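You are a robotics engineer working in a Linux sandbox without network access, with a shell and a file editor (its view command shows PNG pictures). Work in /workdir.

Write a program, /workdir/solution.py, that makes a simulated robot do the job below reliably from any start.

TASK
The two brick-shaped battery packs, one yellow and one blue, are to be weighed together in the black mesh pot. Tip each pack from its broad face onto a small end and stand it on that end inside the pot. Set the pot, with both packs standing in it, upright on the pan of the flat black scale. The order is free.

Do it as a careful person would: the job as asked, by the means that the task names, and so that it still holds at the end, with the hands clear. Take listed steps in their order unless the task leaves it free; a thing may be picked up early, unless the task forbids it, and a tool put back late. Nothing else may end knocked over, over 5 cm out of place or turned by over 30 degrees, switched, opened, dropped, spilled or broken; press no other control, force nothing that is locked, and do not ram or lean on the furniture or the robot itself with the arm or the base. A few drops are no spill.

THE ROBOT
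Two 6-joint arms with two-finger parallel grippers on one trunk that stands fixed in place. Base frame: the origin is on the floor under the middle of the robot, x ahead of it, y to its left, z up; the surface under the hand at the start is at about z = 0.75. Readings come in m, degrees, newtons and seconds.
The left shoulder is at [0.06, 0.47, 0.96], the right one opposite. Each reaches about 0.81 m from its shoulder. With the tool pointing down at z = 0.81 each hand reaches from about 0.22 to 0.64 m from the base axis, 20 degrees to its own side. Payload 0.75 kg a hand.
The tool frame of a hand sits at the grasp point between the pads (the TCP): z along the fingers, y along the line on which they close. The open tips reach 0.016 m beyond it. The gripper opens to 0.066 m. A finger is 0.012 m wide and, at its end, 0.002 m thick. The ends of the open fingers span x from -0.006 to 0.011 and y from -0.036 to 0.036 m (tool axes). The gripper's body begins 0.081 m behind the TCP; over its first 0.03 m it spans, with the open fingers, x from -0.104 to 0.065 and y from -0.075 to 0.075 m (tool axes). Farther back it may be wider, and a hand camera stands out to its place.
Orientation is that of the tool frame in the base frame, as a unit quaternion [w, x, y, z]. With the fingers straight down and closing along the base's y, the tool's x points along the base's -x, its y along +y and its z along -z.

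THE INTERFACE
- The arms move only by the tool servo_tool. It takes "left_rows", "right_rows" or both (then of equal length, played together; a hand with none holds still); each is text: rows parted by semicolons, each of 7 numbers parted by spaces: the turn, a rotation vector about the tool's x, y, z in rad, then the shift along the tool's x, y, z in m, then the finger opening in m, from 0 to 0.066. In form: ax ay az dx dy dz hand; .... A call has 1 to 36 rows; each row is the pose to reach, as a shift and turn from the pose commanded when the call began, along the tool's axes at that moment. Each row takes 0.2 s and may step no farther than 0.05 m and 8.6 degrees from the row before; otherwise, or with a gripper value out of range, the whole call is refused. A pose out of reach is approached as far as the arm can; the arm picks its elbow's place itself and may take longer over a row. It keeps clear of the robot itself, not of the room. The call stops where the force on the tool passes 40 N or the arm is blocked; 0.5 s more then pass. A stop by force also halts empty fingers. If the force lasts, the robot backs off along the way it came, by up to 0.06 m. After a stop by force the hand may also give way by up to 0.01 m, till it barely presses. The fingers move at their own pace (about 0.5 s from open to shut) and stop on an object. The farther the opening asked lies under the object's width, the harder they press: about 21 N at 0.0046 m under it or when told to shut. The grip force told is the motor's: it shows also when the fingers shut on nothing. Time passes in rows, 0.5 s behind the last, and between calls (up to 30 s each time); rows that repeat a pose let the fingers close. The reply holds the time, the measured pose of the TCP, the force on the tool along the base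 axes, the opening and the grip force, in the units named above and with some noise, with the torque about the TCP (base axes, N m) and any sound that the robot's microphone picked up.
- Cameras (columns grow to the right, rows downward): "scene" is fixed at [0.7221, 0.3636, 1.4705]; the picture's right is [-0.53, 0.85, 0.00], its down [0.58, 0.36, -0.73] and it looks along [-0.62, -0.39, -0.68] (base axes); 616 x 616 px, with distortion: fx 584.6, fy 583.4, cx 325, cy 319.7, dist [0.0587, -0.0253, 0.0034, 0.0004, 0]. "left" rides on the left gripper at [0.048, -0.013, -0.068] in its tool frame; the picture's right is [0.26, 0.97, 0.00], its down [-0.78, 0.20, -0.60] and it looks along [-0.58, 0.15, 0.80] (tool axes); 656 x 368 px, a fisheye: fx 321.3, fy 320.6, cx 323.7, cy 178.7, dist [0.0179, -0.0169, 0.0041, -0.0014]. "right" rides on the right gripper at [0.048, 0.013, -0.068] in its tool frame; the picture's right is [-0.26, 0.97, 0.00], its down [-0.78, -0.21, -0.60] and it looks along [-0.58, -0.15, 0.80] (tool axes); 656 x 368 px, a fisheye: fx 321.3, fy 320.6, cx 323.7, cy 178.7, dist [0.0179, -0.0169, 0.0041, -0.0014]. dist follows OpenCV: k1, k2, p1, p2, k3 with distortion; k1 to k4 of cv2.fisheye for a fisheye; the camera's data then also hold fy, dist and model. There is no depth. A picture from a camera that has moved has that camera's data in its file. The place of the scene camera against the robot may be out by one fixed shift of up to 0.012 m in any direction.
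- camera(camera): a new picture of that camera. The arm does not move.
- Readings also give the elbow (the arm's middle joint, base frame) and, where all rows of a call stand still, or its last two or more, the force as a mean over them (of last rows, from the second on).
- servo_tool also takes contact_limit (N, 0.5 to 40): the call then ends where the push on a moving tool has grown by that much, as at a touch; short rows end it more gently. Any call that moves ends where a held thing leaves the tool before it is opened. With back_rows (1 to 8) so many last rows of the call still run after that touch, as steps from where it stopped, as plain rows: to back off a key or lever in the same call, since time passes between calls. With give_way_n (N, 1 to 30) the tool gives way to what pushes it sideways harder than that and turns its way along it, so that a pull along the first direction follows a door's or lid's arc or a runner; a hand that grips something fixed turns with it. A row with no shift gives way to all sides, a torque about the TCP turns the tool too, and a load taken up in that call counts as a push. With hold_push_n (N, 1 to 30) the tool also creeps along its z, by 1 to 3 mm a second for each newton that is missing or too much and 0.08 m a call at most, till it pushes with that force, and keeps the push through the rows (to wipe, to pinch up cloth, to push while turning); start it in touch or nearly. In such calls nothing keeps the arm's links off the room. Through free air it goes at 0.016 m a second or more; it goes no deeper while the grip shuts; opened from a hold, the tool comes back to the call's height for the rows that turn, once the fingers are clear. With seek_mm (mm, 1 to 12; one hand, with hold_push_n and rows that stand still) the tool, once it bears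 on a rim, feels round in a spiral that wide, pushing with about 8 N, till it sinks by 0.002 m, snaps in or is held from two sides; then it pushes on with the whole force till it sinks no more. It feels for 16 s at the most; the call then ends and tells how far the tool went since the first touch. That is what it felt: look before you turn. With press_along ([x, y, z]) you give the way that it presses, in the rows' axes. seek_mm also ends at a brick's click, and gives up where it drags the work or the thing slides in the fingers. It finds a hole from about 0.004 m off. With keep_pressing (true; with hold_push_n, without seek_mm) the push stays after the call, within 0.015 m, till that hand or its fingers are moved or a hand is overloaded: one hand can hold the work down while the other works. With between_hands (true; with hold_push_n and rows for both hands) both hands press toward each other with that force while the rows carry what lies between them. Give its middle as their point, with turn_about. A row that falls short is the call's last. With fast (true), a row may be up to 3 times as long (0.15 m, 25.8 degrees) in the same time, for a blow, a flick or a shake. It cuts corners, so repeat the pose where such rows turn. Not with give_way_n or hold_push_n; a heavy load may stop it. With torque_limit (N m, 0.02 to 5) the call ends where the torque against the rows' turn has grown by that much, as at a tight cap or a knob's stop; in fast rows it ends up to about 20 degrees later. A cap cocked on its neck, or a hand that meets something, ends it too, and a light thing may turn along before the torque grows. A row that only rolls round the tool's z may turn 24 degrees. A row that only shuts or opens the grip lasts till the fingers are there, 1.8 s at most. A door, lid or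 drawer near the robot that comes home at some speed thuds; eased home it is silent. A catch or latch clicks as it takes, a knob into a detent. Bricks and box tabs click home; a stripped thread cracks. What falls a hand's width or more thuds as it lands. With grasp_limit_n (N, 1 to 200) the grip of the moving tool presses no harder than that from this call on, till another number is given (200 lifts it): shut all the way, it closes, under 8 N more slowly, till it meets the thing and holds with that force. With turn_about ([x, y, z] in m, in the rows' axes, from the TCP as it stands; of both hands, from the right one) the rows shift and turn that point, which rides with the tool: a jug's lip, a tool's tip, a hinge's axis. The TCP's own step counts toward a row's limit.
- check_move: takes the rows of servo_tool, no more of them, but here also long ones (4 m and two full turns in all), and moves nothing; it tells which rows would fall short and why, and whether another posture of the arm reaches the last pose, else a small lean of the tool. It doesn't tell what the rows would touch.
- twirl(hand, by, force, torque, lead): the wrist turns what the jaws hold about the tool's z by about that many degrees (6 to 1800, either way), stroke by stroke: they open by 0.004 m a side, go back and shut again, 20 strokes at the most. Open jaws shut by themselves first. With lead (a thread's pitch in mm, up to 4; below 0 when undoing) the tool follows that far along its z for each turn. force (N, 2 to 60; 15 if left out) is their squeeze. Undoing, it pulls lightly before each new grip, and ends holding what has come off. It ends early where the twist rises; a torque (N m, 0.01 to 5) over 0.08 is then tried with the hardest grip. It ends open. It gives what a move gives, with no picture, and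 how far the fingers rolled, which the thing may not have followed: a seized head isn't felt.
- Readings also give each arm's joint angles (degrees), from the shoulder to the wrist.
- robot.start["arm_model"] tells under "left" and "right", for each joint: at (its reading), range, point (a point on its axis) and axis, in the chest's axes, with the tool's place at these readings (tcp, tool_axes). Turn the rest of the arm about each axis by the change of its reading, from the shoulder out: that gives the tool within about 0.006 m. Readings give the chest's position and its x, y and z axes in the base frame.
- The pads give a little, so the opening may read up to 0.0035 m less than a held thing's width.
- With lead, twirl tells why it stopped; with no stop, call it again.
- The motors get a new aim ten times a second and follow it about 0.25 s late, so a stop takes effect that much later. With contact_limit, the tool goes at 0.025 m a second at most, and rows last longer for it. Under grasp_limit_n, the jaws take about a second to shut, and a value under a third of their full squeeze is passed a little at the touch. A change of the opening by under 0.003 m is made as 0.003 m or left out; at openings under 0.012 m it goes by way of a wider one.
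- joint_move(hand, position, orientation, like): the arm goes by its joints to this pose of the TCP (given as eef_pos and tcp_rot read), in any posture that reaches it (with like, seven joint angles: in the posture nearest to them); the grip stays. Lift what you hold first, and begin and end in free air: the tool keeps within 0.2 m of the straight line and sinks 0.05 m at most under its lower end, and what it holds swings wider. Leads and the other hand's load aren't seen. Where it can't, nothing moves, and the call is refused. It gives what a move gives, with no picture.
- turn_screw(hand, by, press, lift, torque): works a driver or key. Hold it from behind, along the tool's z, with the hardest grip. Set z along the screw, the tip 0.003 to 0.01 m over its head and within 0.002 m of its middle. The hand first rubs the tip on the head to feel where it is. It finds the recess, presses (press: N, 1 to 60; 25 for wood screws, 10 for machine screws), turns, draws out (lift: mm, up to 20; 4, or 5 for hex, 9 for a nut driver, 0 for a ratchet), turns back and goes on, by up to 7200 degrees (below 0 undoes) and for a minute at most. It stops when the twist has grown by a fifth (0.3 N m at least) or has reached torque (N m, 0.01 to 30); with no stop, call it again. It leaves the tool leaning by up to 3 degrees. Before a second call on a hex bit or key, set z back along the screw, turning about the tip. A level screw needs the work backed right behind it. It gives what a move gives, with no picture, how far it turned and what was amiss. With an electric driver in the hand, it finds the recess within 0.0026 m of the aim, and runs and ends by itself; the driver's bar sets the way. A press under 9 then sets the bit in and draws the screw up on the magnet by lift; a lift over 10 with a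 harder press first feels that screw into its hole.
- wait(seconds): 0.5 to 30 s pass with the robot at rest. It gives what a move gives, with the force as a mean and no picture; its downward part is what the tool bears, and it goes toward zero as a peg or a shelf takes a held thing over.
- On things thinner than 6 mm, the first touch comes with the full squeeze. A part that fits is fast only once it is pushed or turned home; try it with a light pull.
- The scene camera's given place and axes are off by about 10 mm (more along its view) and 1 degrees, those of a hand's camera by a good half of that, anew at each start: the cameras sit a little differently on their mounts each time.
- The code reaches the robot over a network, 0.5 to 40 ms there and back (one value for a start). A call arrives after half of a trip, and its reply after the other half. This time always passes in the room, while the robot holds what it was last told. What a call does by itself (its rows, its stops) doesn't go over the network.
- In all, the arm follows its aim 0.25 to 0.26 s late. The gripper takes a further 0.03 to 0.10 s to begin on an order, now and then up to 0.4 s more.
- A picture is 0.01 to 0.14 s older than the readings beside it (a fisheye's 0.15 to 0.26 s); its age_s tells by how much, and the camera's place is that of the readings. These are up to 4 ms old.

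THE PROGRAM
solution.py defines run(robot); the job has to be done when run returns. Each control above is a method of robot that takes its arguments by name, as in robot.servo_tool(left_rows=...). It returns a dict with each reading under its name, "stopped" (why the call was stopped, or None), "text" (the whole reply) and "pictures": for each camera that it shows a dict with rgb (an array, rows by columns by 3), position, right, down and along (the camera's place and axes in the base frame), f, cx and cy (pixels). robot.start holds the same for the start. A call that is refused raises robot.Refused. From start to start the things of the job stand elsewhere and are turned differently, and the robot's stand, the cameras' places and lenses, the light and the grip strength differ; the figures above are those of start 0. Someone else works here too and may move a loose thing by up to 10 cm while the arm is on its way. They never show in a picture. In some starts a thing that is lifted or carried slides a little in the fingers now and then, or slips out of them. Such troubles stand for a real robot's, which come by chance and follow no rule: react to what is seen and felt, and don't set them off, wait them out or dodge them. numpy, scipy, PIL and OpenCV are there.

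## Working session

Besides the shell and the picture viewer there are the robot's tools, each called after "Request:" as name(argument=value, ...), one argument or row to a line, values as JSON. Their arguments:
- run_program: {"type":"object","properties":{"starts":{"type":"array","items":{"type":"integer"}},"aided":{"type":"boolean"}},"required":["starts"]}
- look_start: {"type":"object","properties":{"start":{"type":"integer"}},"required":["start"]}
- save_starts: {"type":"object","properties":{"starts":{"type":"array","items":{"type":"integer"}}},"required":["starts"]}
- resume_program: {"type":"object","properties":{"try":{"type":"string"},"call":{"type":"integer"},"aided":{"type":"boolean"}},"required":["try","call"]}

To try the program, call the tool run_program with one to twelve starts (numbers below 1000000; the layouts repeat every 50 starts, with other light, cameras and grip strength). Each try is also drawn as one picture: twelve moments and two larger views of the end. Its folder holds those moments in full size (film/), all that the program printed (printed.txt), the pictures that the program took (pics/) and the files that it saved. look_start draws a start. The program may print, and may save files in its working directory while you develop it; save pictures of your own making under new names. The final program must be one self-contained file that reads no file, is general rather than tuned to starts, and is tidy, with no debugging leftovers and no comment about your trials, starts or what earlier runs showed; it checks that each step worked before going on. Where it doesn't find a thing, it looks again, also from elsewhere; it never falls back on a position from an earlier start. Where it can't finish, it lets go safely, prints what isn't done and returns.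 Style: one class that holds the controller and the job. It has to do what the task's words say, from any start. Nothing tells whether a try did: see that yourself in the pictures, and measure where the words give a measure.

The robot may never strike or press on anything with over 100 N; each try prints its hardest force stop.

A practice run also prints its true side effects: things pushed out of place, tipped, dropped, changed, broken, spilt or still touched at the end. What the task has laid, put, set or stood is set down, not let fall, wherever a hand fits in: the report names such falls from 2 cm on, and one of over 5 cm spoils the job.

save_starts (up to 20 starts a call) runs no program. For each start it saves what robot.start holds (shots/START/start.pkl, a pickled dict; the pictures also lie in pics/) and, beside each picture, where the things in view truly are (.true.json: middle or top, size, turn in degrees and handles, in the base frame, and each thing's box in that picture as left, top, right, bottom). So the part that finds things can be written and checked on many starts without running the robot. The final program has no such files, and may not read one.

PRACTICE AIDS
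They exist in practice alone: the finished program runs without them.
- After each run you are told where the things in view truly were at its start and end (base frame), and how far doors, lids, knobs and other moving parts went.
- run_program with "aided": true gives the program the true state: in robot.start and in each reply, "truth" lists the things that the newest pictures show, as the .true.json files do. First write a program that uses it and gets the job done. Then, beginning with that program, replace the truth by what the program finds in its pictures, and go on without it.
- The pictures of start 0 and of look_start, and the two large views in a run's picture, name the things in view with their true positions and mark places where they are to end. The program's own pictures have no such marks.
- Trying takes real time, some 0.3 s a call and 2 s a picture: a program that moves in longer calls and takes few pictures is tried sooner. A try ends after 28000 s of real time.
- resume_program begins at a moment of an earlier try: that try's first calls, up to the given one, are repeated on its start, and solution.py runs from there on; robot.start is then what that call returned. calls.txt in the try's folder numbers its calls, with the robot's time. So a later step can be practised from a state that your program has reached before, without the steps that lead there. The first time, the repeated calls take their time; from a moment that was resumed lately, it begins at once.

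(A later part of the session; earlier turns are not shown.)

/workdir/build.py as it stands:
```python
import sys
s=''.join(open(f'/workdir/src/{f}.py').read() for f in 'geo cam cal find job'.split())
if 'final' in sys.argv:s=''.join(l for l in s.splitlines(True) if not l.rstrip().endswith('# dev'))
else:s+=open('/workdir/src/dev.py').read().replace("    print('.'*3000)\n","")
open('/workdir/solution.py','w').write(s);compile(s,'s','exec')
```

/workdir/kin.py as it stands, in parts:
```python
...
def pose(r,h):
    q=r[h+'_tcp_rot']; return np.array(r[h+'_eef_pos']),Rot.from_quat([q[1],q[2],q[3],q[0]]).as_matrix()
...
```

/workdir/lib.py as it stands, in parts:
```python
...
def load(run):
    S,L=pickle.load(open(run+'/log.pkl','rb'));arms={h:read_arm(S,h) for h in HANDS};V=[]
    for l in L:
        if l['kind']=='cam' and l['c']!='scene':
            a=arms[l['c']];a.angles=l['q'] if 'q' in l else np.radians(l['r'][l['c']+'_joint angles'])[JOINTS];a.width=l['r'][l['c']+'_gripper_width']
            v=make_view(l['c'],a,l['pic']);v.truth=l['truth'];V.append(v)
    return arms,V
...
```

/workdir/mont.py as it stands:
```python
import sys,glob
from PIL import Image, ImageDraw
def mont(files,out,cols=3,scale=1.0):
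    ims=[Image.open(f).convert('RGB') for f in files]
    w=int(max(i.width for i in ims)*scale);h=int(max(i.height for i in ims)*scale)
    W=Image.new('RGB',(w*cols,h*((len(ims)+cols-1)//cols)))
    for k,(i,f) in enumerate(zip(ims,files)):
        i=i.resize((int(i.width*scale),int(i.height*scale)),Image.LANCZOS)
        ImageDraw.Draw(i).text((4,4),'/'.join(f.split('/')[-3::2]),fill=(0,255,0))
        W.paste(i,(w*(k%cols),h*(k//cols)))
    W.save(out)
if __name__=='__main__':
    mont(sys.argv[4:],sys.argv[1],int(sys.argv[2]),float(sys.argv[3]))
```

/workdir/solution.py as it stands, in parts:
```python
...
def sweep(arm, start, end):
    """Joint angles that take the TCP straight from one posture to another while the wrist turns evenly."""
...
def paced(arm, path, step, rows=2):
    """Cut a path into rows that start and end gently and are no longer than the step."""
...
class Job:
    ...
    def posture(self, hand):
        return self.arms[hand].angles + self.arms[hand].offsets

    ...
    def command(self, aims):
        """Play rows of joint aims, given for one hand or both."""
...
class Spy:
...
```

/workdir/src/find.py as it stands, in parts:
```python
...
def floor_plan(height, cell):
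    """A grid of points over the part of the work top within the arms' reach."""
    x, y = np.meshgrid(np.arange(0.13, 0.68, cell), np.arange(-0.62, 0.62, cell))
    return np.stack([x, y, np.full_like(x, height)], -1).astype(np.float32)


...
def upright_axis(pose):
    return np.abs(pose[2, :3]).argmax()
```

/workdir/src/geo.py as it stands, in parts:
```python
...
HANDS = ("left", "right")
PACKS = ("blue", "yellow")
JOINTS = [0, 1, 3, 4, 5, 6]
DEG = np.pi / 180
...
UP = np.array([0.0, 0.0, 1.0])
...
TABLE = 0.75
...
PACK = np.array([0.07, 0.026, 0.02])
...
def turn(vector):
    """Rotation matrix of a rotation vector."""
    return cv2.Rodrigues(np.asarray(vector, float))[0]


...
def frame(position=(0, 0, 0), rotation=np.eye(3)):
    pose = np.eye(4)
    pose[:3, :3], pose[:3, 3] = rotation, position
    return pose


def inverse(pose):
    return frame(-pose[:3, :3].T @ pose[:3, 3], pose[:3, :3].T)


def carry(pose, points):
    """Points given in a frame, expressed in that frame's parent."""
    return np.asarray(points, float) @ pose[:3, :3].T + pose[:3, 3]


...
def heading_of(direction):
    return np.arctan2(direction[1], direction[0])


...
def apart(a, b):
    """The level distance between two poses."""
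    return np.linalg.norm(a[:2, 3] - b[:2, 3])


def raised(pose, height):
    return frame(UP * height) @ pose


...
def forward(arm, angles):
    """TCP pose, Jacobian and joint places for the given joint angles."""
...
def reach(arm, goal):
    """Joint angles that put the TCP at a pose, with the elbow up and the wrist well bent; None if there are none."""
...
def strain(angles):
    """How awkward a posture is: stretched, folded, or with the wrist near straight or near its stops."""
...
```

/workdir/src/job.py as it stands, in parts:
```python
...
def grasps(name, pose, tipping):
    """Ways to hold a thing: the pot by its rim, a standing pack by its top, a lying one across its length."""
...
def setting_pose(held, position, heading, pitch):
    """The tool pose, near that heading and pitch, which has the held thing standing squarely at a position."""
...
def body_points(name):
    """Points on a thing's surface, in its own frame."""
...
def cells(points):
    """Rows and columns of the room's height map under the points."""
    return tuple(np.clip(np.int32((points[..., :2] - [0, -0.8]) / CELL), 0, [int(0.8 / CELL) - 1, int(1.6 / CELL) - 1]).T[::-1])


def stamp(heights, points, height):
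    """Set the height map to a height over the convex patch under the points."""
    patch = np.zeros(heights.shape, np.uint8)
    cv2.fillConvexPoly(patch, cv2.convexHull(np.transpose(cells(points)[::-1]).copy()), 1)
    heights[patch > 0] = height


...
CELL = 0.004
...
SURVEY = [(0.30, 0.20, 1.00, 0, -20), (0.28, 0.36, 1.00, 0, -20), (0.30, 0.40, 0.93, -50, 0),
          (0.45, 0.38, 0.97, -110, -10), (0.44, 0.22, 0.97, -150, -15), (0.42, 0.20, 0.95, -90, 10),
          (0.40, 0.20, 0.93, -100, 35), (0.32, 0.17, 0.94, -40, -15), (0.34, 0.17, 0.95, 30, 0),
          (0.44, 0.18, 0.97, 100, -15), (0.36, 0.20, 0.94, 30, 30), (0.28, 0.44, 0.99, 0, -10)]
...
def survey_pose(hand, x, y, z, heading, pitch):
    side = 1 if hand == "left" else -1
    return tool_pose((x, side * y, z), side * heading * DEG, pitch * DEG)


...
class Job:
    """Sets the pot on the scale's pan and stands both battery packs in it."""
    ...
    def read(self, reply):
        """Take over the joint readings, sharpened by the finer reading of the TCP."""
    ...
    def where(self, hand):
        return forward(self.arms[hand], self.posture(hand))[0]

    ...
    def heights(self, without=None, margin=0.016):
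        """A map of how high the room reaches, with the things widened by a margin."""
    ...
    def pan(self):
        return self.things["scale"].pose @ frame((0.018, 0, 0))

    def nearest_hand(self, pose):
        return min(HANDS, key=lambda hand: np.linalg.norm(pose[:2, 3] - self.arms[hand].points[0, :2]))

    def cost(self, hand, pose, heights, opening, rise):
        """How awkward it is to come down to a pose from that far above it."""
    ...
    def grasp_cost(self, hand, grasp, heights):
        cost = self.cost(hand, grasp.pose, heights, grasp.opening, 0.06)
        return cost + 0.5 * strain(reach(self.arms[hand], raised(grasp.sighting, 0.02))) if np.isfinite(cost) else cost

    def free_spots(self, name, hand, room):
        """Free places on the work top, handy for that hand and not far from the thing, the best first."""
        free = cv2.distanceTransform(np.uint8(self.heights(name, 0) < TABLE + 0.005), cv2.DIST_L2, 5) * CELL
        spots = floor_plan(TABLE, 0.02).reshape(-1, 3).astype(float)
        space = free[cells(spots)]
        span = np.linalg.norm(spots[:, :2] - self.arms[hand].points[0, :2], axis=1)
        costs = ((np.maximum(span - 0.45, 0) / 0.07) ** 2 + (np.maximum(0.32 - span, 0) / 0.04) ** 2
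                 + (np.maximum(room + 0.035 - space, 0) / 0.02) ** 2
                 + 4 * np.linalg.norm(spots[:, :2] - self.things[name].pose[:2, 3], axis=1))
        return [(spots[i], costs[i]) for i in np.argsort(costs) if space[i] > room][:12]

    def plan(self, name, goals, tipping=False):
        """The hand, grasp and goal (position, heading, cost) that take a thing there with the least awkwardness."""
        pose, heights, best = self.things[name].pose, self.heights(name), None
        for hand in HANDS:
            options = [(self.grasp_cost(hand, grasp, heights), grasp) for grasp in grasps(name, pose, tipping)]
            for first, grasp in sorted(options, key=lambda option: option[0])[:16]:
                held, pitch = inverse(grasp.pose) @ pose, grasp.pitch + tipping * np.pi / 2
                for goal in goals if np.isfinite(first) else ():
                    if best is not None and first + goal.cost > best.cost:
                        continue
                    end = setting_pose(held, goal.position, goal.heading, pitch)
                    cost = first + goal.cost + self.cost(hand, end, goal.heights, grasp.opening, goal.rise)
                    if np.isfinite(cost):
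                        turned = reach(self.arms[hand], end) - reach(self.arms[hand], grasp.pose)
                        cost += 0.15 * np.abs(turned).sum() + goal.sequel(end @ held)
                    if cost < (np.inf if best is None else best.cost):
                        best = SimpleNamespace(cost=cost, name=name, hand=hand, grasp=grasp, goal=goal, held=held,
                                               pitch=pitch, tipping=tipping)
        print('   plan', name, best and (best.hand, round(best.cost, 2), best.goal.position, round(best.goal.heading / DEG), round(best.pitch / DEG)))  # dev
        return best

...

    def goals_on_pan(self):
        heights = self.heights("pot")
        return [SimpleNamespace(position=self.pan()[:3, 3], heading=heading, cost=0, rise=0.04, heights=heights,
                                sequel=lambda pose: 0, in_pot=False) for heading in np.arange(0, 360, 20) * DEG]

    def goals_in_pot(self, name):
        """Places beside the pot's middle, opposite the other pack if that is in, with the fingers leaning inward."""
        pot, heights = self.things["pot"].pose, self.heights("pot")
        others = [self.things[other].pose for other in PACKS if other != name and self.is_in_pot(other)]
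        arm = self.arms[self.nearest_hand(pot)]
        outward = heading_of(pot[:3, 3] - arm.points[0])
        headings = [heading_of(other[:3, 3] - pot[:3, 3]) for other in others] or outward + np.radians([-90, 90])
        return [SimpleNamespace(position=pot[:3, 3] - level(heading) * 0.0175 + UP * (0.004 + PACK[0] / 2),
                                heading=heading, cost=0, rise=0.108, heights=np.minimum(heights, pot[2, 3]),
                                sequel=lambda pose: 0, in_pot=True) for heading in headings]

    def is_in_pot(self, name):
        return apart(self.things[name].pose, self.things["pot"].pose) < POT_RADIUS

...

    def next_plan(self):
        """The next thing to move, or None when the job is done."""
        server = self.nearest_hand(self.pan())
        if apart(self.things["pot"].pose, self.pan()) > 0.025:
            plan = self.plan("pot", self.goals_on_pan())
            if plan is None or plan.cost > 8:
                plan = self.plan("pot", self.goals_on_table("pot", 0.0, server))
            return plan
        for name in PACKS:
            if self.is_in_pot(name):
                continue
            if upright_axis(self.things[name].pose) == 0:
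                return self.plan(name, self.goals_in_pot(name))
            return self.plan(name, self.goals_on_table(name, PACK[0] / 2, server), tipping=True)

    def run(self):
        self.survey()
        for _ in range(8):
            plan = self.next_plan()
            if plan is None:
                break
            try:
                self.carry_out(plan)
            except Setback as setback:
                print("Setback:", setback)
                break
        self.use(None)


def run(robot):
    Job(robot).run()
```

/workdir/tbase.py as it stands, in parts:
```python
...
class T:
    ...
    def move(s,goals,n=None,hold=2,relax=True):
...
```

```bash
cd /workdir && cat > sim.py <<'E'
"""kinematic dry run of the planner on true layouts"""
import os,sys,json,io,contextlib
os.environ['PARTS']='geo cam cal find job'
exec(open('lib.py').read())
class L:
    def thing(*a):pass
    def view(*a):pass
LOG=L()
def layout(k):
    T={}
    for f in glob.glob(f'shots/{k}/pics/*.true.json'):
        d=json.load(open(f))
        for t in (d if isinstance(d,list) else d.get('things')):
            if 'centre' in t:T[t['name'],tuple(t['centre'])]=t
    return list(T.values())
class Dry(Job):
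    def __init__(s,k,move=None):
        start=pickle.load(open(f'shots/{k}/start.pkl','rb'))
        Job.__init__(s,SimpleNamespace(start=start));s.rows=0;s.plans=[];s.true={}
        for t in layout(k):
            c=np.array(t['centre']);n=t['name'];R=turn(UP*t.get('yaw',0)*DEG)
            if n=='pen pot':s.true['pot']=frame(c-UP*.049)
            elif n=='parts scale':s.true['scale']=frame(c+UP*.009,turn(UP*(t['yaw']+90)*DEG))
            elif n.endswith('battery pack') and n.split()[0] in PACKS:s.true[n.split()[0]]=frame(c,R)
            elif 'size' in t and len(t['size'])==3 and c[0]>.2:
                stamp(s.clutter,carry(frame(c,R),np.array(list(itertools.product((-.5,.5),(-.5,.5),(0,))))*t['size']),1)
        s.clutter[:,int(.66/CELL):]=1;s.clutter[:int(.18/CELL)]=1;s.clutter[int(1.42/CELL):]=1
        if move:move(s)
    def survey(s):
        s.things={n:SimpleNamespace(pose=p,fit=1,views=[]) for n,p in s.true.items()}
        for h,a in s.arms.items():a.angles=reach(a,survey_pose(h,*SURVEY[-1]));a.aim=a.angles.copy()
    def follow(s,paths,rest=False,**k):
        for h,p in paths.items():
            a=s.arms[h];a.angles=np.array(p[-1]);a.aim=a.angles.copy();s.rows+=len(p)
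    def grip(s,h,o):
        a=s.arms[h];a.opening=o;a.width=o if o>0 else s.cur.grasp.width
    def look(s,h):return SimpleNamespace(tool=s.where(h),hand=h,pose=s.where(h)@s.arms[h].mount)
    def confirm(s,n,v):return True
    def carry_out(s,p):
        s.cur=p;s.plans.append('%s:%s%s %.1f'%(p.name,p.hand[0],'T' if p.tipping else 'I' if p.goal.in_pot else '',p.cost)+('(%d,%d)'%tuple(p.goal.position[:2]*1000) if not p.goal.in_pot else ''));Job.carry_out(s,p)
def refit_held(name,view,held,spread):return held,1
if __name__=='__main__':
  for k in (map(int,sys.argv[1:]) if len(sys.argv)>1 else range(30)):
    t=time.time();j=Dry(k);o=io.StringIO()
    if len(j.true)<4:print(k,'missing',set(['pot','scale','blue','yellow'])-set(j.true));continue
    with contextlib.redirect_stdout(o):j.run()
    print(k,'OK ' if all(j.is_in_pot(n) for n in PACKS) else 'BAD',' | '.join(j.plans),j.rows,'%.0fs'%(time.time()-t),[l for l in o.getvalue().splitlines() if 'Setback' in l or 'not done' in l.lower()],flush=True)
E
python sim.py
```

```text
0 BAD pot:r 0.3(368,-120) 95 0s []
1 BAD pot:r 0.4(368,-120) 93 0s []
2 BAD pot:l 1.6(368,-120) 117 0s []
3 BAD  0 1s []
4 BAD  0 1s []
5 OK  pot:r 0.3(368,-170) | blue:lT 2.6(250,-19) | blue:rI 0.3 | yellow:rT 1.7(389,-379) | yellow:rI 0.3 525 2s []
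6 BAD pot:r 0.7(368,-120) 94 0s []
7 OK  pot:r 0.3(418,-170) | blue:lT 1.6(250,-39) | blue:rI 0.2 | yellow:rT 2.2(389,-400) | yellow:rI 0.4 546 2s []
8 BAD pot:r 1.3(368,-120) 108 0s []
9 BAD pot:r 0.8(368,-120) 102 0s []
10 BAD pot:l 1.6(368,-120) 117 0s []
11 BAD pot:l 0.5(368,-70) 111 0s []
12 BAD pot:l 1.6(368,-120) 117 0s []
13 BAD pot:l 1.6(368,-120) 117 0s []
14 BAD pot:l 0.6(418,-70) | blue:lT 2.1(230,-39) | blue:rI 0.5 346 1s []
15 BAD pot:r 0.4(368,-120) 94 0s []
16 BAD pot:r 0.5(368,-120) 98 0s []
17 BAD pot:r 0.2(368,-120) 92 1s []
18 OK  pot:r 0.6(418,-120) | blue:lT 2.5(230,-39) | blue:rI 0.2 | yellow:rT 0.7(449,-340) | yellow:rI 0.4 511 2s []
19 BAD pot:l 0.4(368,-70) 110 0s []
20 BAD pot:r 0.3(368,-170) | blue:lT 1.7(250,-19) | blue:rI 0.3 327 1s []
21 BAD pot:r 0.2(368,-70) 94 0s []
22 BAD pot:r 0.5(418,-170) | blue:lT 2.4(250,-19) | blue:rI 0.2 334 1s []
23 BAD pot:r 0.4(368,-120) 97 0s []
24 OK  pot:r 0.3(418,-120) | blue:lT 2.2(230,-39) | blue:rI 0.2 | yellow:rT 0.7(469,-340) | yellow:rI 0.3 533 3s []
25 BAD pot:l 1.5(368,-120) 117 0s []
26 BAD pot:r 0.2(368,-120) 89 1s []
27 OK  pot:r 1.0(368,-170) | blue:lT 2.2(250,-19) | blue:rI 0.3 | yellow:rT 1.3(409,-379) | yellow:rI 0.3 562 2s []
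28 BAD pot:l 1.6(368,-120) 118 0s []
29 BAD pot:l 0.5(368,-70) | blue:lT 7.8(250,-239) | blue:rI 0.4 343 1s []
```

```bash
cd /workdir && cat > d1.py <<'E'
exec(open('sim.py').read().split("if __name__")[0])
for k in map(int,sys.argv[1:]):
    j=Dry(k);j.survey();j.things['pot'].pose=frame(j.pan()[:3,3])
    print(k,{n:(t.pose[:2,3],round(heading_of(t.pose[:3,0])/DEG)) for n,t in j.things.items()})
    for name in PACKS:
        H=j.heights(name)
        for h in HANDS:
            print(name,h,[(round(j.cost(h,g.pose,H,g.opening,.06),1),round(strain(reach(j.arms[h],raised(g.sighting,.02))),1)) for g in grasps(name,j.things[name].pose,True)])
        print([(tuple(np.int32(s[:2]*1000).tolist()),round(c,1)) for s,c in j.free_spots(name,'right',.035)])
E
python d1.py 0 1 2 20 | sed 's/np.float64//g'
```

```text
0 {'yellow': (array([ 0.28, -0.33]), -138), 'blue': (array([0.28, 0.33]), -90), 'pot': (array([ 0.37, -0.12]), 0), 'scale': (array([ 0.35, -0.12]), 0)}
blue left [((6.5), (2.3)), ((7.2), (2.1)), ((0.0), (0.0)), ((0.0), (0.0))]
blue right [(inf, inf), (inf, inf), (inf, inf), (inf, inf)]
[((389, -280), (2.5)), ((409, -280), (2.5)), ((430, -280), (2.5)), ((449, -280), (2.5)), ((389, -300), (2.5)), ((469, -280), (2.5)), ((409, -300), (2.6)), ((430, -300), (2.6)), ((449, -300), (2.6)), ((469, -300), (2.6)), ((389, -319), (2.6)), ((409, -319), (2.6))]
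yellow left [(inf, inf), (inf, inf), (inf, inf), (inf, inf)]
yellow right [((0.4), (0.0)), ((0.0), (0.0)), (inf, inf), (inf, (7.2))]
[((330, -300), (0.2)), ((310, -280), (0.2)), ((330, -319), (0.3)), ((349, -319), (0.3)), ((349, -340), (0.3)), ((330, -280), (0.3)), ((349, -300), (0.3)), ((349, -280), (0.3)), ((370, -319), (0.3)), ((370, -340), (0.3)), ((310, -300), (0.3)), ((349, -360), (0.3))]
1 {'yellow': (array([ 0.35, -0.35]), 12), 'blue': (array([0.37, 0.21]), 38), 'pot': (array([ 0.37, -0.12]), 0), 'scale': (array([ 0.35, -0.12]), 0)}
blue left [((0.0), (0.0)), ((0.0), (0.0)), ((0.0), (0.0)), ((0.0), (0.0))]
blue right [(inf, inf), (inf, inf), (inf, inf), (inf, inf)]
[((430, -280), (2.0)), ((449, -280), (2.0)), ((469, -280), (2.0)), ((310, -280), (2.0)), ((449, -300), (2.1)), ((469, -300), (2.1)), ((490, -280), (2.1)), ((490, -300), (2.1)), ((449, -319), (2.1)), ((330, -280), (2.1)), ((469, -319), (2.2)), ((490, -319), (2.2))]
yellow left [(inf, inf), (inf, inf), (inf, inf), (inf, inf)]
yellow right [(inf, inf), (inf, (5.5)), ((0.0), (0.0)), ((0.0), (0.0))]
[((349, -340), (0.1)), ((370, -360), (0.1)), ((349, -360), (0.1)), ((370, -340), (0.1)), ((370, -379), (0.1)), ((349, -319), (0.1)), ((389, -360), (0.2)), ((370, -319), (0.2)), ((389, -340), (0.2)), ((389, -379), (0.2)), ((370, -400), (0.2)), ((389, -319), (0.2))]
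2 {'yellow': (array([ 0.35, -0.42]), -137), 'blue': (array([0.3 , 0.34]), 93), 'pot': (array([ 0.37, -0.12]), 0), 'scale': (array([ 0.35, -0.12]), 0)}
blue left [((0.0), (0.0)), ((0.0), (0.0)), ((4.6), (1.7)), ((5.2), (1.5))]
blue right [(inf, inf), (inf, inf), (inf, inf), (inf, inf)]
[((330, -280), (2.5)), ((349, -280), (2.5)), ((370, -280), (2.5)), ((310, -280), (2.5)), ((389, -280), (2.5)), ((409, -280), (2.5)), ((430, -280), (2.5)), ((449, -280), (2.6)), ((330, -300), (2.6)), ((349, -300), (2.6)), ((469, -280), (2.6)), ((370, -300), (2.6))]
yellow left [(inf, inf), (inf, inf), (inf, inf), (inf, inf)]
yellow right [((0.0), (0.0)), ((0.0), (0.0)), ((11.1), (4.4)), ((11.3), (3.3))]
[((370, -419), (0.1)), ((370, -400), (0.1)), ((389, -419), (0.2)), ((370, -439), (0.2)), ((370, -379), (0.2)), ((389, -400), (0.2)), ((389, -439), (0.2)), ((389, -379), (0.2)), ((389, -460), (0.2)), ((370, -360), (0.3)), ((370, -460), (0.3)), ((409, -419), (0.3))]
20 {'yellow': (array([ 0.28, -0.34]), 72), 'blue': (array([0.4 , 0.14]), -132), 'pot': (array([ 0.37, -0.17]), 0), 'scale': (array([ 0.35, -0.17]), 0)}
blue left [((0.0), (0.0)), ((0.0), (0.0)), ((0.0), (0.0)), ((0.0), (0.0))]
blue right [(inf, inf), (inf, inf), ((4.0), (3.2)), (inf, inf)]
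[((250, -19), (1.2)), ((270, -19), (1.3)), ((230, -19), (1.4)), ((289, -19), (1.4)), ((250, 0), (1.5)), ((310, -19), (1.6)), ((270, 0), (1.6)), ((230, 0), (1.6)), ((289, 0), (1.8)), ((330, -19), (1.8)), ((490, -319), (1.9)), ((469, -319), (1.9))]
yellow left [(inf, inf), (inf, inf), (inf, inf), (inf, inf)]
yellow right [(inf, (4.5)), (inf, (3.8)), (inf, (0.0)), (inf, (0.0))]
[((349, -340), (0.3)), ((349, -360), (0.4)), ((370, -340), (0.4)), ((370, -360), (0.4)), ((349, -319), (0.4)), ((330, -319), (0.4)), ((370, -379), (0.4)), ((370, -400), (0.4)), ((389, -340), (0.5)), ((389, -360), (0.5)), ((370, -319), (0.5)), ((330, -340), (0.5))]
```

```bash
cd /workdir && python - <<'E'
s=open('src/job.py').read()
a=s.index('    def free_spots('); b=s.index('    def plan(self')
s=s[:a]+'''    def free_spots(self, name, hands, room):
        """Free places on the work top, handy for those hands and not far from the thing, with their costs."""
        heights = self.heights(name, 0)
        front = carry(self.things["scale"].pose, body_points("scale"))[:, 0].min()
        heights[:, :int((front - 0.02) / CELL)] = np.inf
        spots = floor_plan(TABLE, 0.01).reshape(-1, 3).astype(float)
        space = (cv2.distanceTransform(np.uint8(heights < TABLE + 0.005), cv2.DIST_L2, 5) * CELL)[cells(spots)]
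        costs = np.where(space > room, (np.maximum(room + 0.025 - space, 0) / 0.02) ** 2, np.inf)
        costs += 3 * np.linalg.norm(spots[:, :2] - self.things[name].pose[:2, 3], axis=1)
        ranks = costs.copy()
        for hand in hands:
            span = np.linalg.norm(spots[:, :2] - self.arms[hand].points[0, :2], axis=1)
            ranks += (np.maximum(span - 0.48, 0) / 0.07) ** 2 + (np.maximum(0.34 - span, 0) / 0.04) ** 2
        chosen = []
        while len(chosen) < 10 and ranks.min() < 20:
            chosen.append((spots[ranks.argmin()], costs[ranks.argmin()]))
            ranks[np.linalg.norm(spots - chosen[-1][0], axis=1) < 0.028] = np.inf
        return chosen

'''+s[b:]
a=s.index('    def plan(self'); b=s.index('    def goals_on_pan')
s=s[:a]+'''    def plan(self, name, goals_for, tipping=False):
        """The hand, grasp and goal that take a thing on with the least awkwardness; None if there are none."""
        pose, heights, best = self.things[name].pose, self.heights(name), None
        for hand in HANDS:
            options = sorted(((self.grasp_cost(hand, grasp, heights), grasp) for grasp in grasps(name, pose, tipping)),
                             key=lambda option: option[0])[:16]
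            goals = goals_for(name, hand, tipping) if np.isfinite(options[0][0]) else []
            for (first, grasp), goal in itertools.product(options, goals):
                bound = np.inf if best is None else best.cost
                if first + goal.cost >= bound:
                    continue
                held, pitch = inverse(grasp.pose) @ pose, grasp.pitch + tipping * np.pi / 2
                end = setting_pose(held, goal.position, goal.heading, pitch)
                cost = first + goal.cost + self.cost(hand, end, goal.heights, grasp.opening, goal.rise)
                if cost < bound:
                    turned = reach(self.arms[hand], end) - reach(self.arms[hand], grasp.pose)
                    cost += 0.15 * np.abs(turned).sum() + goal.sequel(end @ held)
                if cost < bound:
                    best = SimpleNamespace(cost=cost, name=name, hand=hand, grasp=grasp, goal=goal, held=held,
                                           pitch=pitch, tipping=tipping)
        print('   plan', name, best and (best.hand, round(float(best.cost), 2), best.goal.position, round(best.goal.heading / DEG), round(best.pitch / DEG)))  # dev
        return best

    def goals_on_table(self, name, hand, tipping):
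        """Free places to set a thing down at, rated by how well it can be taken on from there."""
        heights, axis = self.heights(name), 0 if tipping else upright_axis(self.things[name].pose)
        lying = name in PACKS and axis != 0
        taker = hand if lying else self.nearest_hand(self.pan())

        def sequel(pose):
            return min(self.grasp_cost(taker, grasp, heights)
                       for grasp in grasps(name, pose, lying)[::1 if name in PACKS else 7])

        return [SimpleNamespace(position=spot + UP * (PACK[axis] / 2 if name in PACKS else 0), heading=heading,
                                cost=cost, rise=0.05, heights=heights, sequel=sequel, in_pot=False)
                for spot, cost in self.free_spots(name, {hand, taker}, 0.055 if lying or name == "pot" else 0.035)
                for heading in np.arange(0, 360, 20) * DEG]

'''+s[b:]
s=s.replace('def goals_on_pan(self):','def goals_on_pan(self, *_):').replace('def goals_in_pot(self, name):','def goals_in_pot(self, name, *_):')
a=s.index('    def next_plan('); b=s.index('    def run(self)')
s=s[:a]+'''    def next_plan(self):
        """The next thing to move, or None when the job is done."""
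        if apart(self.things["pot"].pose, self.pan()) > 0.025:
            name, plan = "pot", self.plan("pot", self.goals_on_pan)
        else:
            name = next((name for name in PACKS if not self.is_in_pot(name)), None)
            if name is None:
                return None
            standing = upright_axis(self.things[name].pose) == 0
            plan = self.plan(name, self.goals_in_pot if standing else self.goals_on_table, not standing)
        if plan is None or plan.cost > 5:
            shift = self.plan(name, self.goals_on_table)
            if shift is not None and (plan is None or shift.cost + 4 < plan.cost):
                return shift
        return plan

'''+s[b:]
s=s.replace("for _ in range(8):\n            plan = self.next_plan()","for _ in range(12):\n            plan = self.next_plan()")
open('src/job.py','w').write(s)
E
python sim.py
```

```text
0 OK  pot:r 0.3(368,-120) | blue:lT 1.8(270,19) | blue:rI 0.3 | yellow:rT 1.6(389,-270) | yellow:rI 0.3 522 1s []
1 OK  pot:r 0.4(368,-120) | blue:lT 1.5(270,19) | blue:rI 0.3 | yellow:rT 1.0(419,-330) | yellow:rI 0.4 524 2s []
2 OK  pot:l 1.6(368,-120) | blue:lT 1.9(270,19) | blue:rI 0.3 | yellow:rT 1.2(430,-439) | yellow:rI 0.4 523 1s []
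3 OK  pot:l 0.5(370,39) | pot:r 0.3(418,-120) | blue:lT 2.0(319,19) | blue:rI 0.3 | yellow:rT 1.0(479,-289) | yellow:rI 0.4 642 12s []
4 OK  pot:l 0.8(340,39) | pot:r 0.2(418,-120) | blue:lT 2.4(319,19) | blue:rI 0.3 | yellow:rT 0.7(460,-389) | yellow:rI 0.4 636 13s []
5 OK  pot:r 0.3(368,-170) | blue:lT 1.7(280,29) | blue:rI 0.4 | yellow:rT 1.2(430,-439) | yellow:rI 0.4 551 2s []
6 OK  pot:r 0.7(368,-120) | blue:lT 1.6(270,19) | blue:rI 0.3 | yellow:rT 0.9(419,-270) | yellow:rI 0.3 541 2s []
7 OK  pot:r 0.3(418,-170) | blue:lT 1.2(319,0) | blue:rI 0.2 | yellow:rT 1.7(430,-439) | yellow:rI 0.4 540 1s []
8 OK  pot:r 1.3(368,-120) | blue:lT 2.0(270,19) | blue:rI 0.3 | yellow:rT 1.4(419,-409) | yellow:rI 0.4 554 2s []
9 OK  pot:r 0.8(368,-120) | blue:lT 2.0(270,19) | blue:rI 0.3 | yellow:rT 1.0(409,-270) | yellow:rI 0.3 552 1s []
10 OK  pot:l 1.6(368,-120) | blue:lT 1.9(270,19) | blue:rI 0.3 | yellow:rT 1.0(430,-360) | yellow:rI 0.3 537 1s []
11 BAD pot:l 0.5(368,-70) | blue:l 0.1(469,319) 160 1s ['Setback: there is no place to look from']
12 OK  pot:l 1.6(368,-120) | blue:lT 1.5(270,19) | blue:rI 0.3 | yellow:rT 1.1(419,-310) | yellow:rI 0.3 550 1s []
13 OK  pot:l 1.6(368,-120) | blue:lT 1.9(270,19) | blue:rI 0.3 | yellow:rT 0.7(490,-430) | yellow:rI 0.4 524 1s []
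14 BAD pot:l 0.6(418,-70) | blue:l 0.3(349,259) 170 1s ['Setback: there is no place to look from']
15 OK  pot:r 0.4(368,-120) | blue:lT 2.1(270,19) | blue:rI 0.3 | yellow:rT 0.8(449,-360) | yellow:rI 0.3 533 1s []
16 OK  pot:r 0.5(368,-120) | blue:lT 2.5(270,19) | blue:rI 0.3 | yellow:rT 2.9(400,-289) | yellow:rI 0.3 552 1s []
17 OK  pot:r 0.2(368,-120) | blue:lT 3.4(270,19) | blue:rI 0.3 | yellow:rT 0.7(449,-340) | yellow:rI 0.4 538 2s []
18 OK  pot:r 0.6(418,-120) | blue:lT 2.0(319,19) | blue:rI 0.3 | yellow:rT 0.7(449,-349) | yellow:rI 0.4 515 1s []
19 BAD pot:l 0.4(368,-70) | blue:lT 4.0(270,70) | blue:rI 2.8 264 1s ['Setback: there is no clear way for the right hand']
20 OK  pot:r 0.3(368,-170) | blue:lT 1.1(280,29) | blue:rI 0.3 | yellow:r 5.1(430,-340) | yellow:rT 0.7(449,-319) | yellow:rI 0.4 582 2s []
21 BAD pot:r 0.2(368,-70) | blue:lT 4.0(270,70) | blue:rI 2.8 269 1s ['Setback: there is no clear way for the right hand']
22 OK  pot:r 0.5(418,-170) | blue:lT 1.8(349,-29) | blue:rI 0.2 | yellow:r 2.3(409,-340) | yellow:rT 0.7(449,-340) | yellow:rI 0.3 571 2s []
23 OK  pot:r 0.4(368,-120) | blue:lT 2.4(270,19) | blue:rI 0.3 | yellow:rT 1.0(449,-430) | yellow:rI 0.4 526 1s []
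24 OK  pot:r 0.3(418,-120) | blue:lT 1.9(319,19) | blue:rI 0.3 | yellow:rT 0.7(460,-340) | yellow:rI 0.3 540 2s []
25 OK  pot:l 1.5(368,-120) | blue:lT 2.1(270,19) | blue:rI 0.3 | yellow:rT 1.0(400,-270) | yellow:rI 0.3 546 1s []
26 OK  pot:r 0.2(368,-120) | blue:l 0.1(400,180) | blue:lT 1.7(270,19) | blue:rI 0.3 | yellow:rT 1.0(439,-389) | yellow:rI 0.4 654 2s []
27 OK  pot:r 1.0(368,-170) | blue:lT 1.5(310,0) | blue:rI 0.2 | yellow:rT 1.0(439,-389) | yellow:rI 0.4 561 2s []
28 OK  pot:l 1.6(368,-120) | blue:lT 2.5(270,19) | blue:rI 0.3 | yellow:rT 0.7(439,-270) | yellow:rI 0.4 535 1s []
29 BAD pot:l 0.5(368,-70) | blue:lT 5.3(270,70) | blue:rI 2.8 263 1s ['Setback: there is no clear way for the right hand']
```

```bash
cd /workdir && python build.py
```

```text
(no output)
```

Request:
run_program(
  starts=[1],
  aided=true,
)

```text
start 1: the program ran to its end; ended at 117 s after 62 calls; force stops 0; side effects: none; picture: runs/011_start1/film.png
truly, at the start (base frame, m): yellow battery pack middle [0.352, -0.354, 0.76], turned 12.0 degrees; pen pot top [0.391, 0.054, 0.754], turned 111.0 degrees; blue battery pack middle [0.373, 0.209, 0.76], turned 38.0 degrees; pen pot middle [0.391, 0.054, 0.799], turned 111.0 degrees; parts scale pan top [0.368, -0.12, 0.768], turned -90.0 degrees; parts scale tare button middle [0.264, -0.175, 0.769], slid to -0.0 (shut 0.0, open 0.002); parts scale middle [0.35, -0.12, 0.759], turned -90.0 degrees; brushless motor middle [0.499, 0.168, 0.762], turned -70.0 degrees; brushless motor middle [0.512, 0.119, 0.762], turned -25.0 degrees; brushless motor middle [0.549, 0.166, 0.762], turned 60.0 degrees; orange propeller middle [0.505, 0.025, 0.753], turned -62.0 degrees; brushless motor middle [0.531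, 0.074, 0.762], turned -170.0 degrees; orange propeller middle [0.523, -0.023, 0.753], turned 13.0 degrees; throttle dial middle [0.682, -0.226, 0.787], turned to 0.0 degrees (shut 0.0, open 180.0); usb stick middle [0.593, -0.005, 0.754], turned -75.0 degrees; steel parts dish middle [0.638, 0.1, 0.771], turned -90.0 degrees
truly, at the end (base frame, m): yellow battery pack middle [0.352, -0.354, 0.76], turned 12.0 degrees; pen pot top [0.374, -0.125, 0.772], turned 49.0 degrees; blue battery pack middle [0.396, 0.303, 0.76], turned 34.0 degrees; pen pot middle [0.374, -0.125, 0.817], turned 49.0 degrees; parts scale pan top [0.368, -0.12, 0.768], turned -90.0 degrees; vented cover middle [0.369, 0.67, 0.796], turned -90.0 degrees; drone frame middle [0.365, 0.687, 0.78], turned -90.0 degrees; parts scale tare button middle [0.264, -0.175, 0.769], slid to -0.0 (shut 0.0, open 0.002); keypad zero key middle [0.573, 0.447, 0.755], slid to -0.0 (shut 0.0, open 0.001); right arrow key middle [0.572, 0.481, 0.755], slid to -0.0 (shut 0.0, open 0.001); keypad point key middle [0.574, 0.419, 0.755], slid to -0.0 (shut 0.0, open 0.001); down arrow key middle [0.571, 0.5, 0.755], slid to -0.0 (shut 0.0, open 0.001); left arrow key middle [0.571, 0.518, 0.755], slid to -0.0 (shut 0.0, open 0.001); keypad enter key middle [0.584, 0.401, 0.756], slid to -0.0 (shut 0.0, open 0.001); right control key middle [0.569, 0.548, 0.755], slid to -0.0 (shut 0.0, open 0.001); keypad one key middle [0.591, 0.457, 0.756], slid to -0.0 (shut 0.0, open 0.001)
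truly, parts that move: parts scale tare button slides from 0 (shut) to 2 (open) mm: -0 at the start, -0 to -0 on the way, -0 at the end; throttle dial turns from 0 (shut) to 180 (open) degrees: 0 at the start, 0 to 0 on the way, 0 at the end; keypad point key slides from 0 (shut) to 1 (open) mm: -0 at the start, -0 to -0 on the way, -0 at the end; keypad zero key slides from 0 (shut) to 1 (open) mm: -0 at the start, -0 to -0 on the way, -0 at the end; keypad enter key slides from 0 (shut) to 1 (open) mm: -0 at the start, -0 to -0 on the way, -0 at the end; right arrow key slides from 0 (shut) to 1 (open) mm: -0 at the start, -0 to -0 on the way, -0 at the end; keypad three key slides from 0 (shut) to 1 (open) mm: -0 at the start, -0 to -0 on the way, -0 at the end; keypad two key slides from 0 (shut) to 1 (open) mm: -0 at the start, -0 to -0 on the way, -0 at the end
   find scale [0.75]
  #36 t51 found scale [ 345.93 -121.54  769.97] up 2 fit 0.75 err [-4.07 -1.54  1.97] tilt 0
   votes 0.75 0.30888703 0.6599762999830907
   votes 0.768 0.08377326 0.5463664532965192
   find pot [0.66 0.55]
  #36 t51 found pot [387.39  55.47 754.72] up 2 fit 0.66 err [-3.61  1.47  4.72] tilt 0
   find blue [ 0.52  0.58  0.7   0.13  0.05  0.11  0.11  0.01  0.16  0.22 -0.    0.08]
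  #36 t51 found blue [369.21 208.36 763.51] up 2 fit 0.70 err [-3.79 -0.64  3.51] tilt 0
   find yellow [0.39 0.51 0.71 0.15 0.08 0.16]
  #36 t51 found yellow [ 348.23 -355.8   761.99] up 2 fit 0.71 err [-3.77 -1.8   1.99] tilt 0
calibrated 1541 [(array([-0.21,  0.55, -0.38,  0.46,  1.14, -1.17]), array([  0.54,   2.24, -13.37])), (array([ 0.73,  0.45, -0.35, -2.09,  1.46,  3.24]), array([-2.74,  0.59, 12.41]))]
  #36 t51 found scale [ 345.77 -121.34  768.52] up 2 fit 0.76 err [-4.23 -1.34  0.52] tilt 0
  #36 t51 found pot [388.23  55.78 750.39] up 2 fit 0.66 err [-2.77  1.78  0.39] tilt 0
  #36 t51 found blue [369.74 208.77 759.85] up 2 fit 0.70 err [-3.26 -0.23 -0.15] tilt 0
  #36 t51 found yellow [ 348.31 -355.34  760.41] up 2 fit 0.71 err [-3.69 -1.34  0.41] tilt 0
   plan pot ('right', 0.37, array([ 0.36, -0.12,  0.77]), 340, 25)
  #38 t70 confirm pot [384.71  52.85 752.04] up 2 fit 0.64 err [-6.29 -1.15  2.04] tilt 0
   home [-2.48 -0.31  0.39] [-0.38  0.32  3.83] [1.32 0.93 4.15] [-0.75  1.01  1.24] [-0.21  0.    1.11]
   gripped 0.0043
   slide pot [-8.41  0.55  2.49] [-1.26 -9.79  0.22] 0.55 [0.32]
  #47 t85 held pot [ 383.56 -127.36  783.65] up 2 fit 0.55 err [0.69 0.23 2.95] tilt 14
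   home [-1.94 -2.63 -3.38] [-1.84 -0.07 -1.81] [ 0.21  0.66 -2.12] [-0.46 -0.67 -2.  ] [-0.66 -0.96 -1.84]
   set [-3.6  -1.52 -5.21] 0.0027
  #58 t101 confirm pot [ 369.21 -124.43  770.94] up 2 fit 0.67 err [-4.79  0.57  2.94] tilt 0
   plan blue ('left', 7.42, array([0.28, 0.03, 0.79]), 240, 60)
   plan blue ('left', 6.24, array([0.34, 0.25, 0.76]), 40, -15)
  #61 t112 confirm blue [373.86 207.75 763.25] up 2 fit 0.04 err [-22.14 -95.25   3.25] tilt 0
   find blue [0.37 0.43 0.68]
  #61 t112 found blue [393.18 306.03 755.88] up 2 fit 0.68 err [-2.82  3.03 -4.12] tilt 0
Setback: the blue isn't where it was
```

View /workdir/runs/011_start1/film.png

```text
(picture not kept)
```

```bash
cd /workdir && ls runs/011_start1/pics | tail -12 && python mont.py m.png 2 1 $(ls runs/011_start1/pics/*.png | tail -5 | head -4)
```

```text
042_right.json
042_right.png
045_right.json
045_right.png
056_right.json
056_right.png
065_right.json
065_right.png
070_right.json
070_right.png
074_left.json
074_left.png
```

View /workdir/m.png

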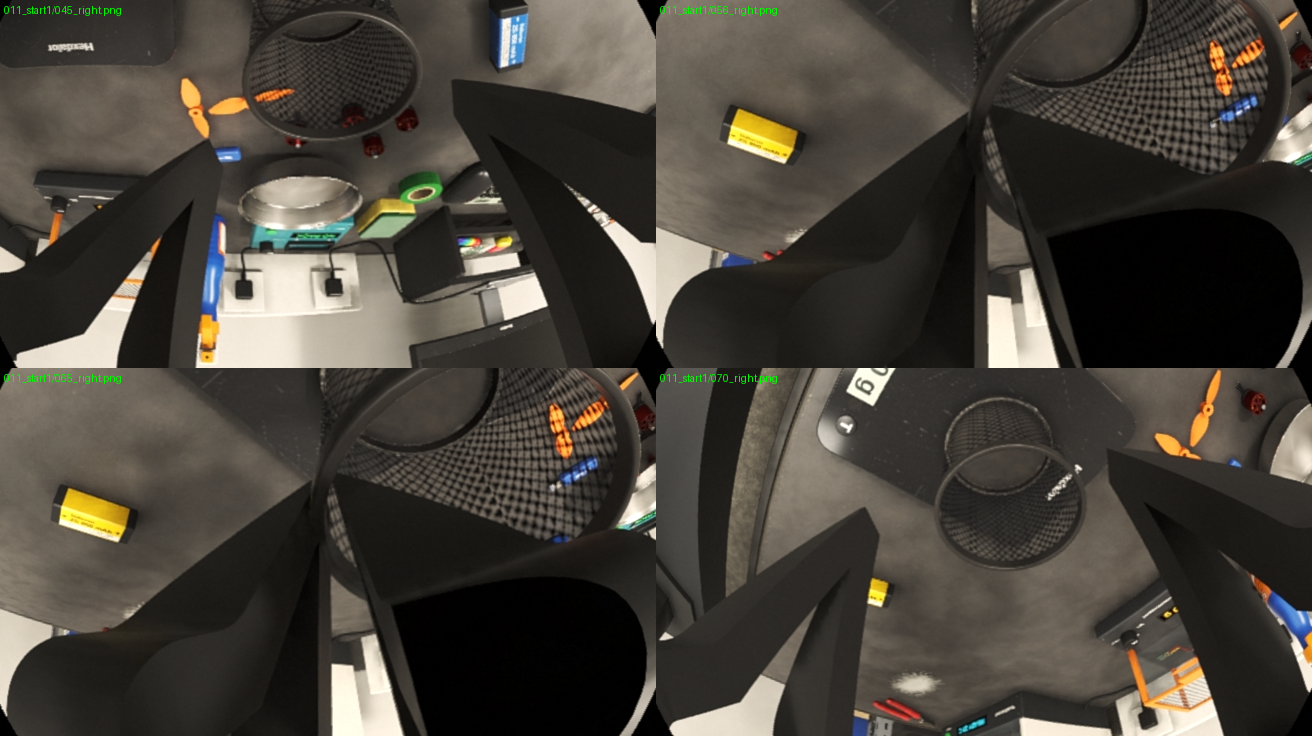

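```bash
cd /workdir && cat > d2.py <<'E'
exec(open('lib.py').read())
run,h,a,b=sys.argv[1],sys.argv[2],int(sys.argv[3]),int(sys.argv[4])
arms,V,T,M,C=pickle.load(open(f'runs/{run}/job.pkl','rb'))
def fine(r):
    q=np.radians(r[h+'_joint angles'])[JOINTS];pose,J,_=forward(arms[h],q);m=r[h+'_eef_pos']-pose[:3,3]
    return q+J[:3].T@np.linalg.solve(J[:3]@J[:3].T+.03*np.eye(3),m)
for (n0,r0,_),(n,r,_),(n2,_,aim) in zip(M,M[1:],M[2:]):
    if a<=n<=b:print(n,'moved',(fine(r)-fine(r0))/DEG,'aim-q',(aim[h]-fine(r))/DEG,'F',np.array(r[h+'_contact_force']))
E
python d2.py 011_start1 right 37 60
```

```text
37 moved [ 58.01  52.58 -52.54 -17.41 -30.16  33.3 ] aim-q [-0.27 -0.46  0.26  0.79 -0.57 -0.51] F [-4.7 -7.8  0.7]
39 moved [-6.29  4.85 -0.45  2.7  -6.46 -6.1 ] aim-q [-0.18  0.2  -0.    0.36 -0.56 -0.2 ] F [ -9.2 -13.4   1.9]
40 moved [ 0.04  2.3   1.56 -2.01 -3.85  1.9 ] aim-q [ 0.1   0.26  0.74  0.35 -0.65  0.03] F [2.2 3.  5.6]
41 moved [ 0.05 -0.02  0.69  0.21 -0.61  0.1 ] aim-q [ 0.11 -0.92  0.52  0.68 -0.14 -0.23] F [ 8.4 13.1  1.1]
42 moved [ 0.03 -0.03 -0.04  0.5   0.48 -0.  ] aim-q [ 0.09 -1.21 -0.46  0.52  0.25 -0.38] F [-1.2 -1.5 -3.8]
43 moved [ 0.01 -0.06 -0.38 -0.69  0.41 -0.5 ] aim-q [-0.07 -1.43 -0.27  0.33 -0.12 -0.03] F [-2.8 -5.5 -6.5]
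44 moved [-0.01 -0.01 -0.01  0.4  -0.2   0.6 ] aim-q [-0.1  -1.65  0.48  0.46 -0.39 -0.17] F [ 5.4 10.3 -3.9]
45 moved [-0.01 -0.02 -0.02  0.1   0.19 -0.1 ] aim-q [-0.03 -0.64  0.21  0.09 -0.35  0.03] F [-4.6 -6.7  0.1]
46 moved [ -0.21 -22.57  33.7  -13.4    9.39  57.1 ] aim-q [-0.16 -1.24  0.29  0.11 -0.12 -0.06] F [ 2.3  3.  -5.9]
48 moved [-0.04  0.58  0.41 -1.11 -1.78  1.7 ] aim-q [-0.29  0.5   1.11  0.06 -0.84 -0.03] F [0.8 3.2 9.7]
49 moved [-0.24 -0.41  1.03 -0.28 -1.09  0.4 ] aim-q [-0.17 -0.    0.9   0.74 -0.38 -0.59] F [ 8.4 13.6  9. ]
50 moved [ 0.13  0.06 -0.27  0.58  0.9  -0.2 ] aim-q [ 0.03  0.85 -0.22  0.69 -0.22 -0.91] F [ -7.7 -13.9   2. ]
51 moved [-0.01  0.04 -0.03 -0.11 -0.39 -0.6 ] aim-q [-0.05  1.06  0.37  0.36 -0.27 -0.62] F [-3.9 -6.5  7.6]
52 moved [ 0.01  0.03  0.01 -0.09 -0.11  0.6 ] aim-q [-0.07  1.24  0.45  0.52 -0.21 -0.23] F [-2.1 -3.3 10. ]
53 moved [-0.06  0.23  0.01 -0.98 -0.51  0.6 ] aim-q [-0.03  1.99  0.88  0.49 -0.63 -0.09] F [ 0.   2.2 19.6]
55 moved [-0.16  0.6   0.17  0.27 -0.11 -0.2 ] aim-q [ 0.15  0.2   0.18 -0.08 -0.14  0.16] F [-1.  -1.9  0.4]
56 moved [ 3.5  -4.81 -2.27  2.8   8.72 -1.7 ] aim-q [-0.02 -1.47 -0.3   0.26 -0.21 -0.3 ] F [-0.2 -1.4 -9.4]
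57 moved [ -5.22   7.38 -24.24  24.63  16.78   1.3 ] aim-q [-0.16 -0.02 -0.15  0.25 -0.2  -0.12] F [-4.7 -7.3 -1.4]
59 moved [-50.43 -40.22  42.66   6.1    6.79 -91.6 ] aim-q [ 0.48 -0.42  0.03 -0.65  0.29  0.62] F [5.8 1.1 0.9]
60 moved [-0.01 -0.06  0.05 -0.01 -0.01  0.  ] aim-q [ 0.49 -0.37 -0.02 -0.64  0.3   0.62] F [4.3 1.  0.6]
```

```bash
cd /workdir && python build.py && cat >> solution.py <<'E'

def run(robot):
    job=LOG.job=Job(Spy(robot));out=[]
    for stop in [(0.30,0.20,1.0,0,-14),(0.30,0.40,0.93,-50,0),(0.45,0.38,0.93,-110,-30),(0.50,0.25,0.95,-30,-14),(0.37,0.14,0.94,40,-14),(0.37,0.14,0.94,-140,-14),(0.40,0.20,0.93,-100,60),(0.33,0.14,0.93,20,60),(0.55,0.40,0.95,0,0)]:
        paths={h:sweep(a,job.posture(h),reach(a,survey_pose(h,*stop))) for h,a in job.arms.items()}
        rows=max(len(paced(job.arms[h],p,.03)) for h,p in paths.items())
        job.follow({h:paced(job.arms[h],p,.03,rows) for h,p in paths.items()},rest=True)
        for d,n in((2.2,4),(0,2),(.3,2),(-3.6,6),(0,2),(-.3,2)):
            job.command({h:[a.aim+d*DEG*(i+1)/n for i in range(n)]+[a.aim+d*DEG] for h,a in job.arms.items()})
            out.append({h:(a.angles.copy(),a.aim-a.angles) for h,a in job.arms.items()})
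    pickle.dump(out,open('band.pkl','wb'));print('.'*3000)
E
```

```text
(no output)
```

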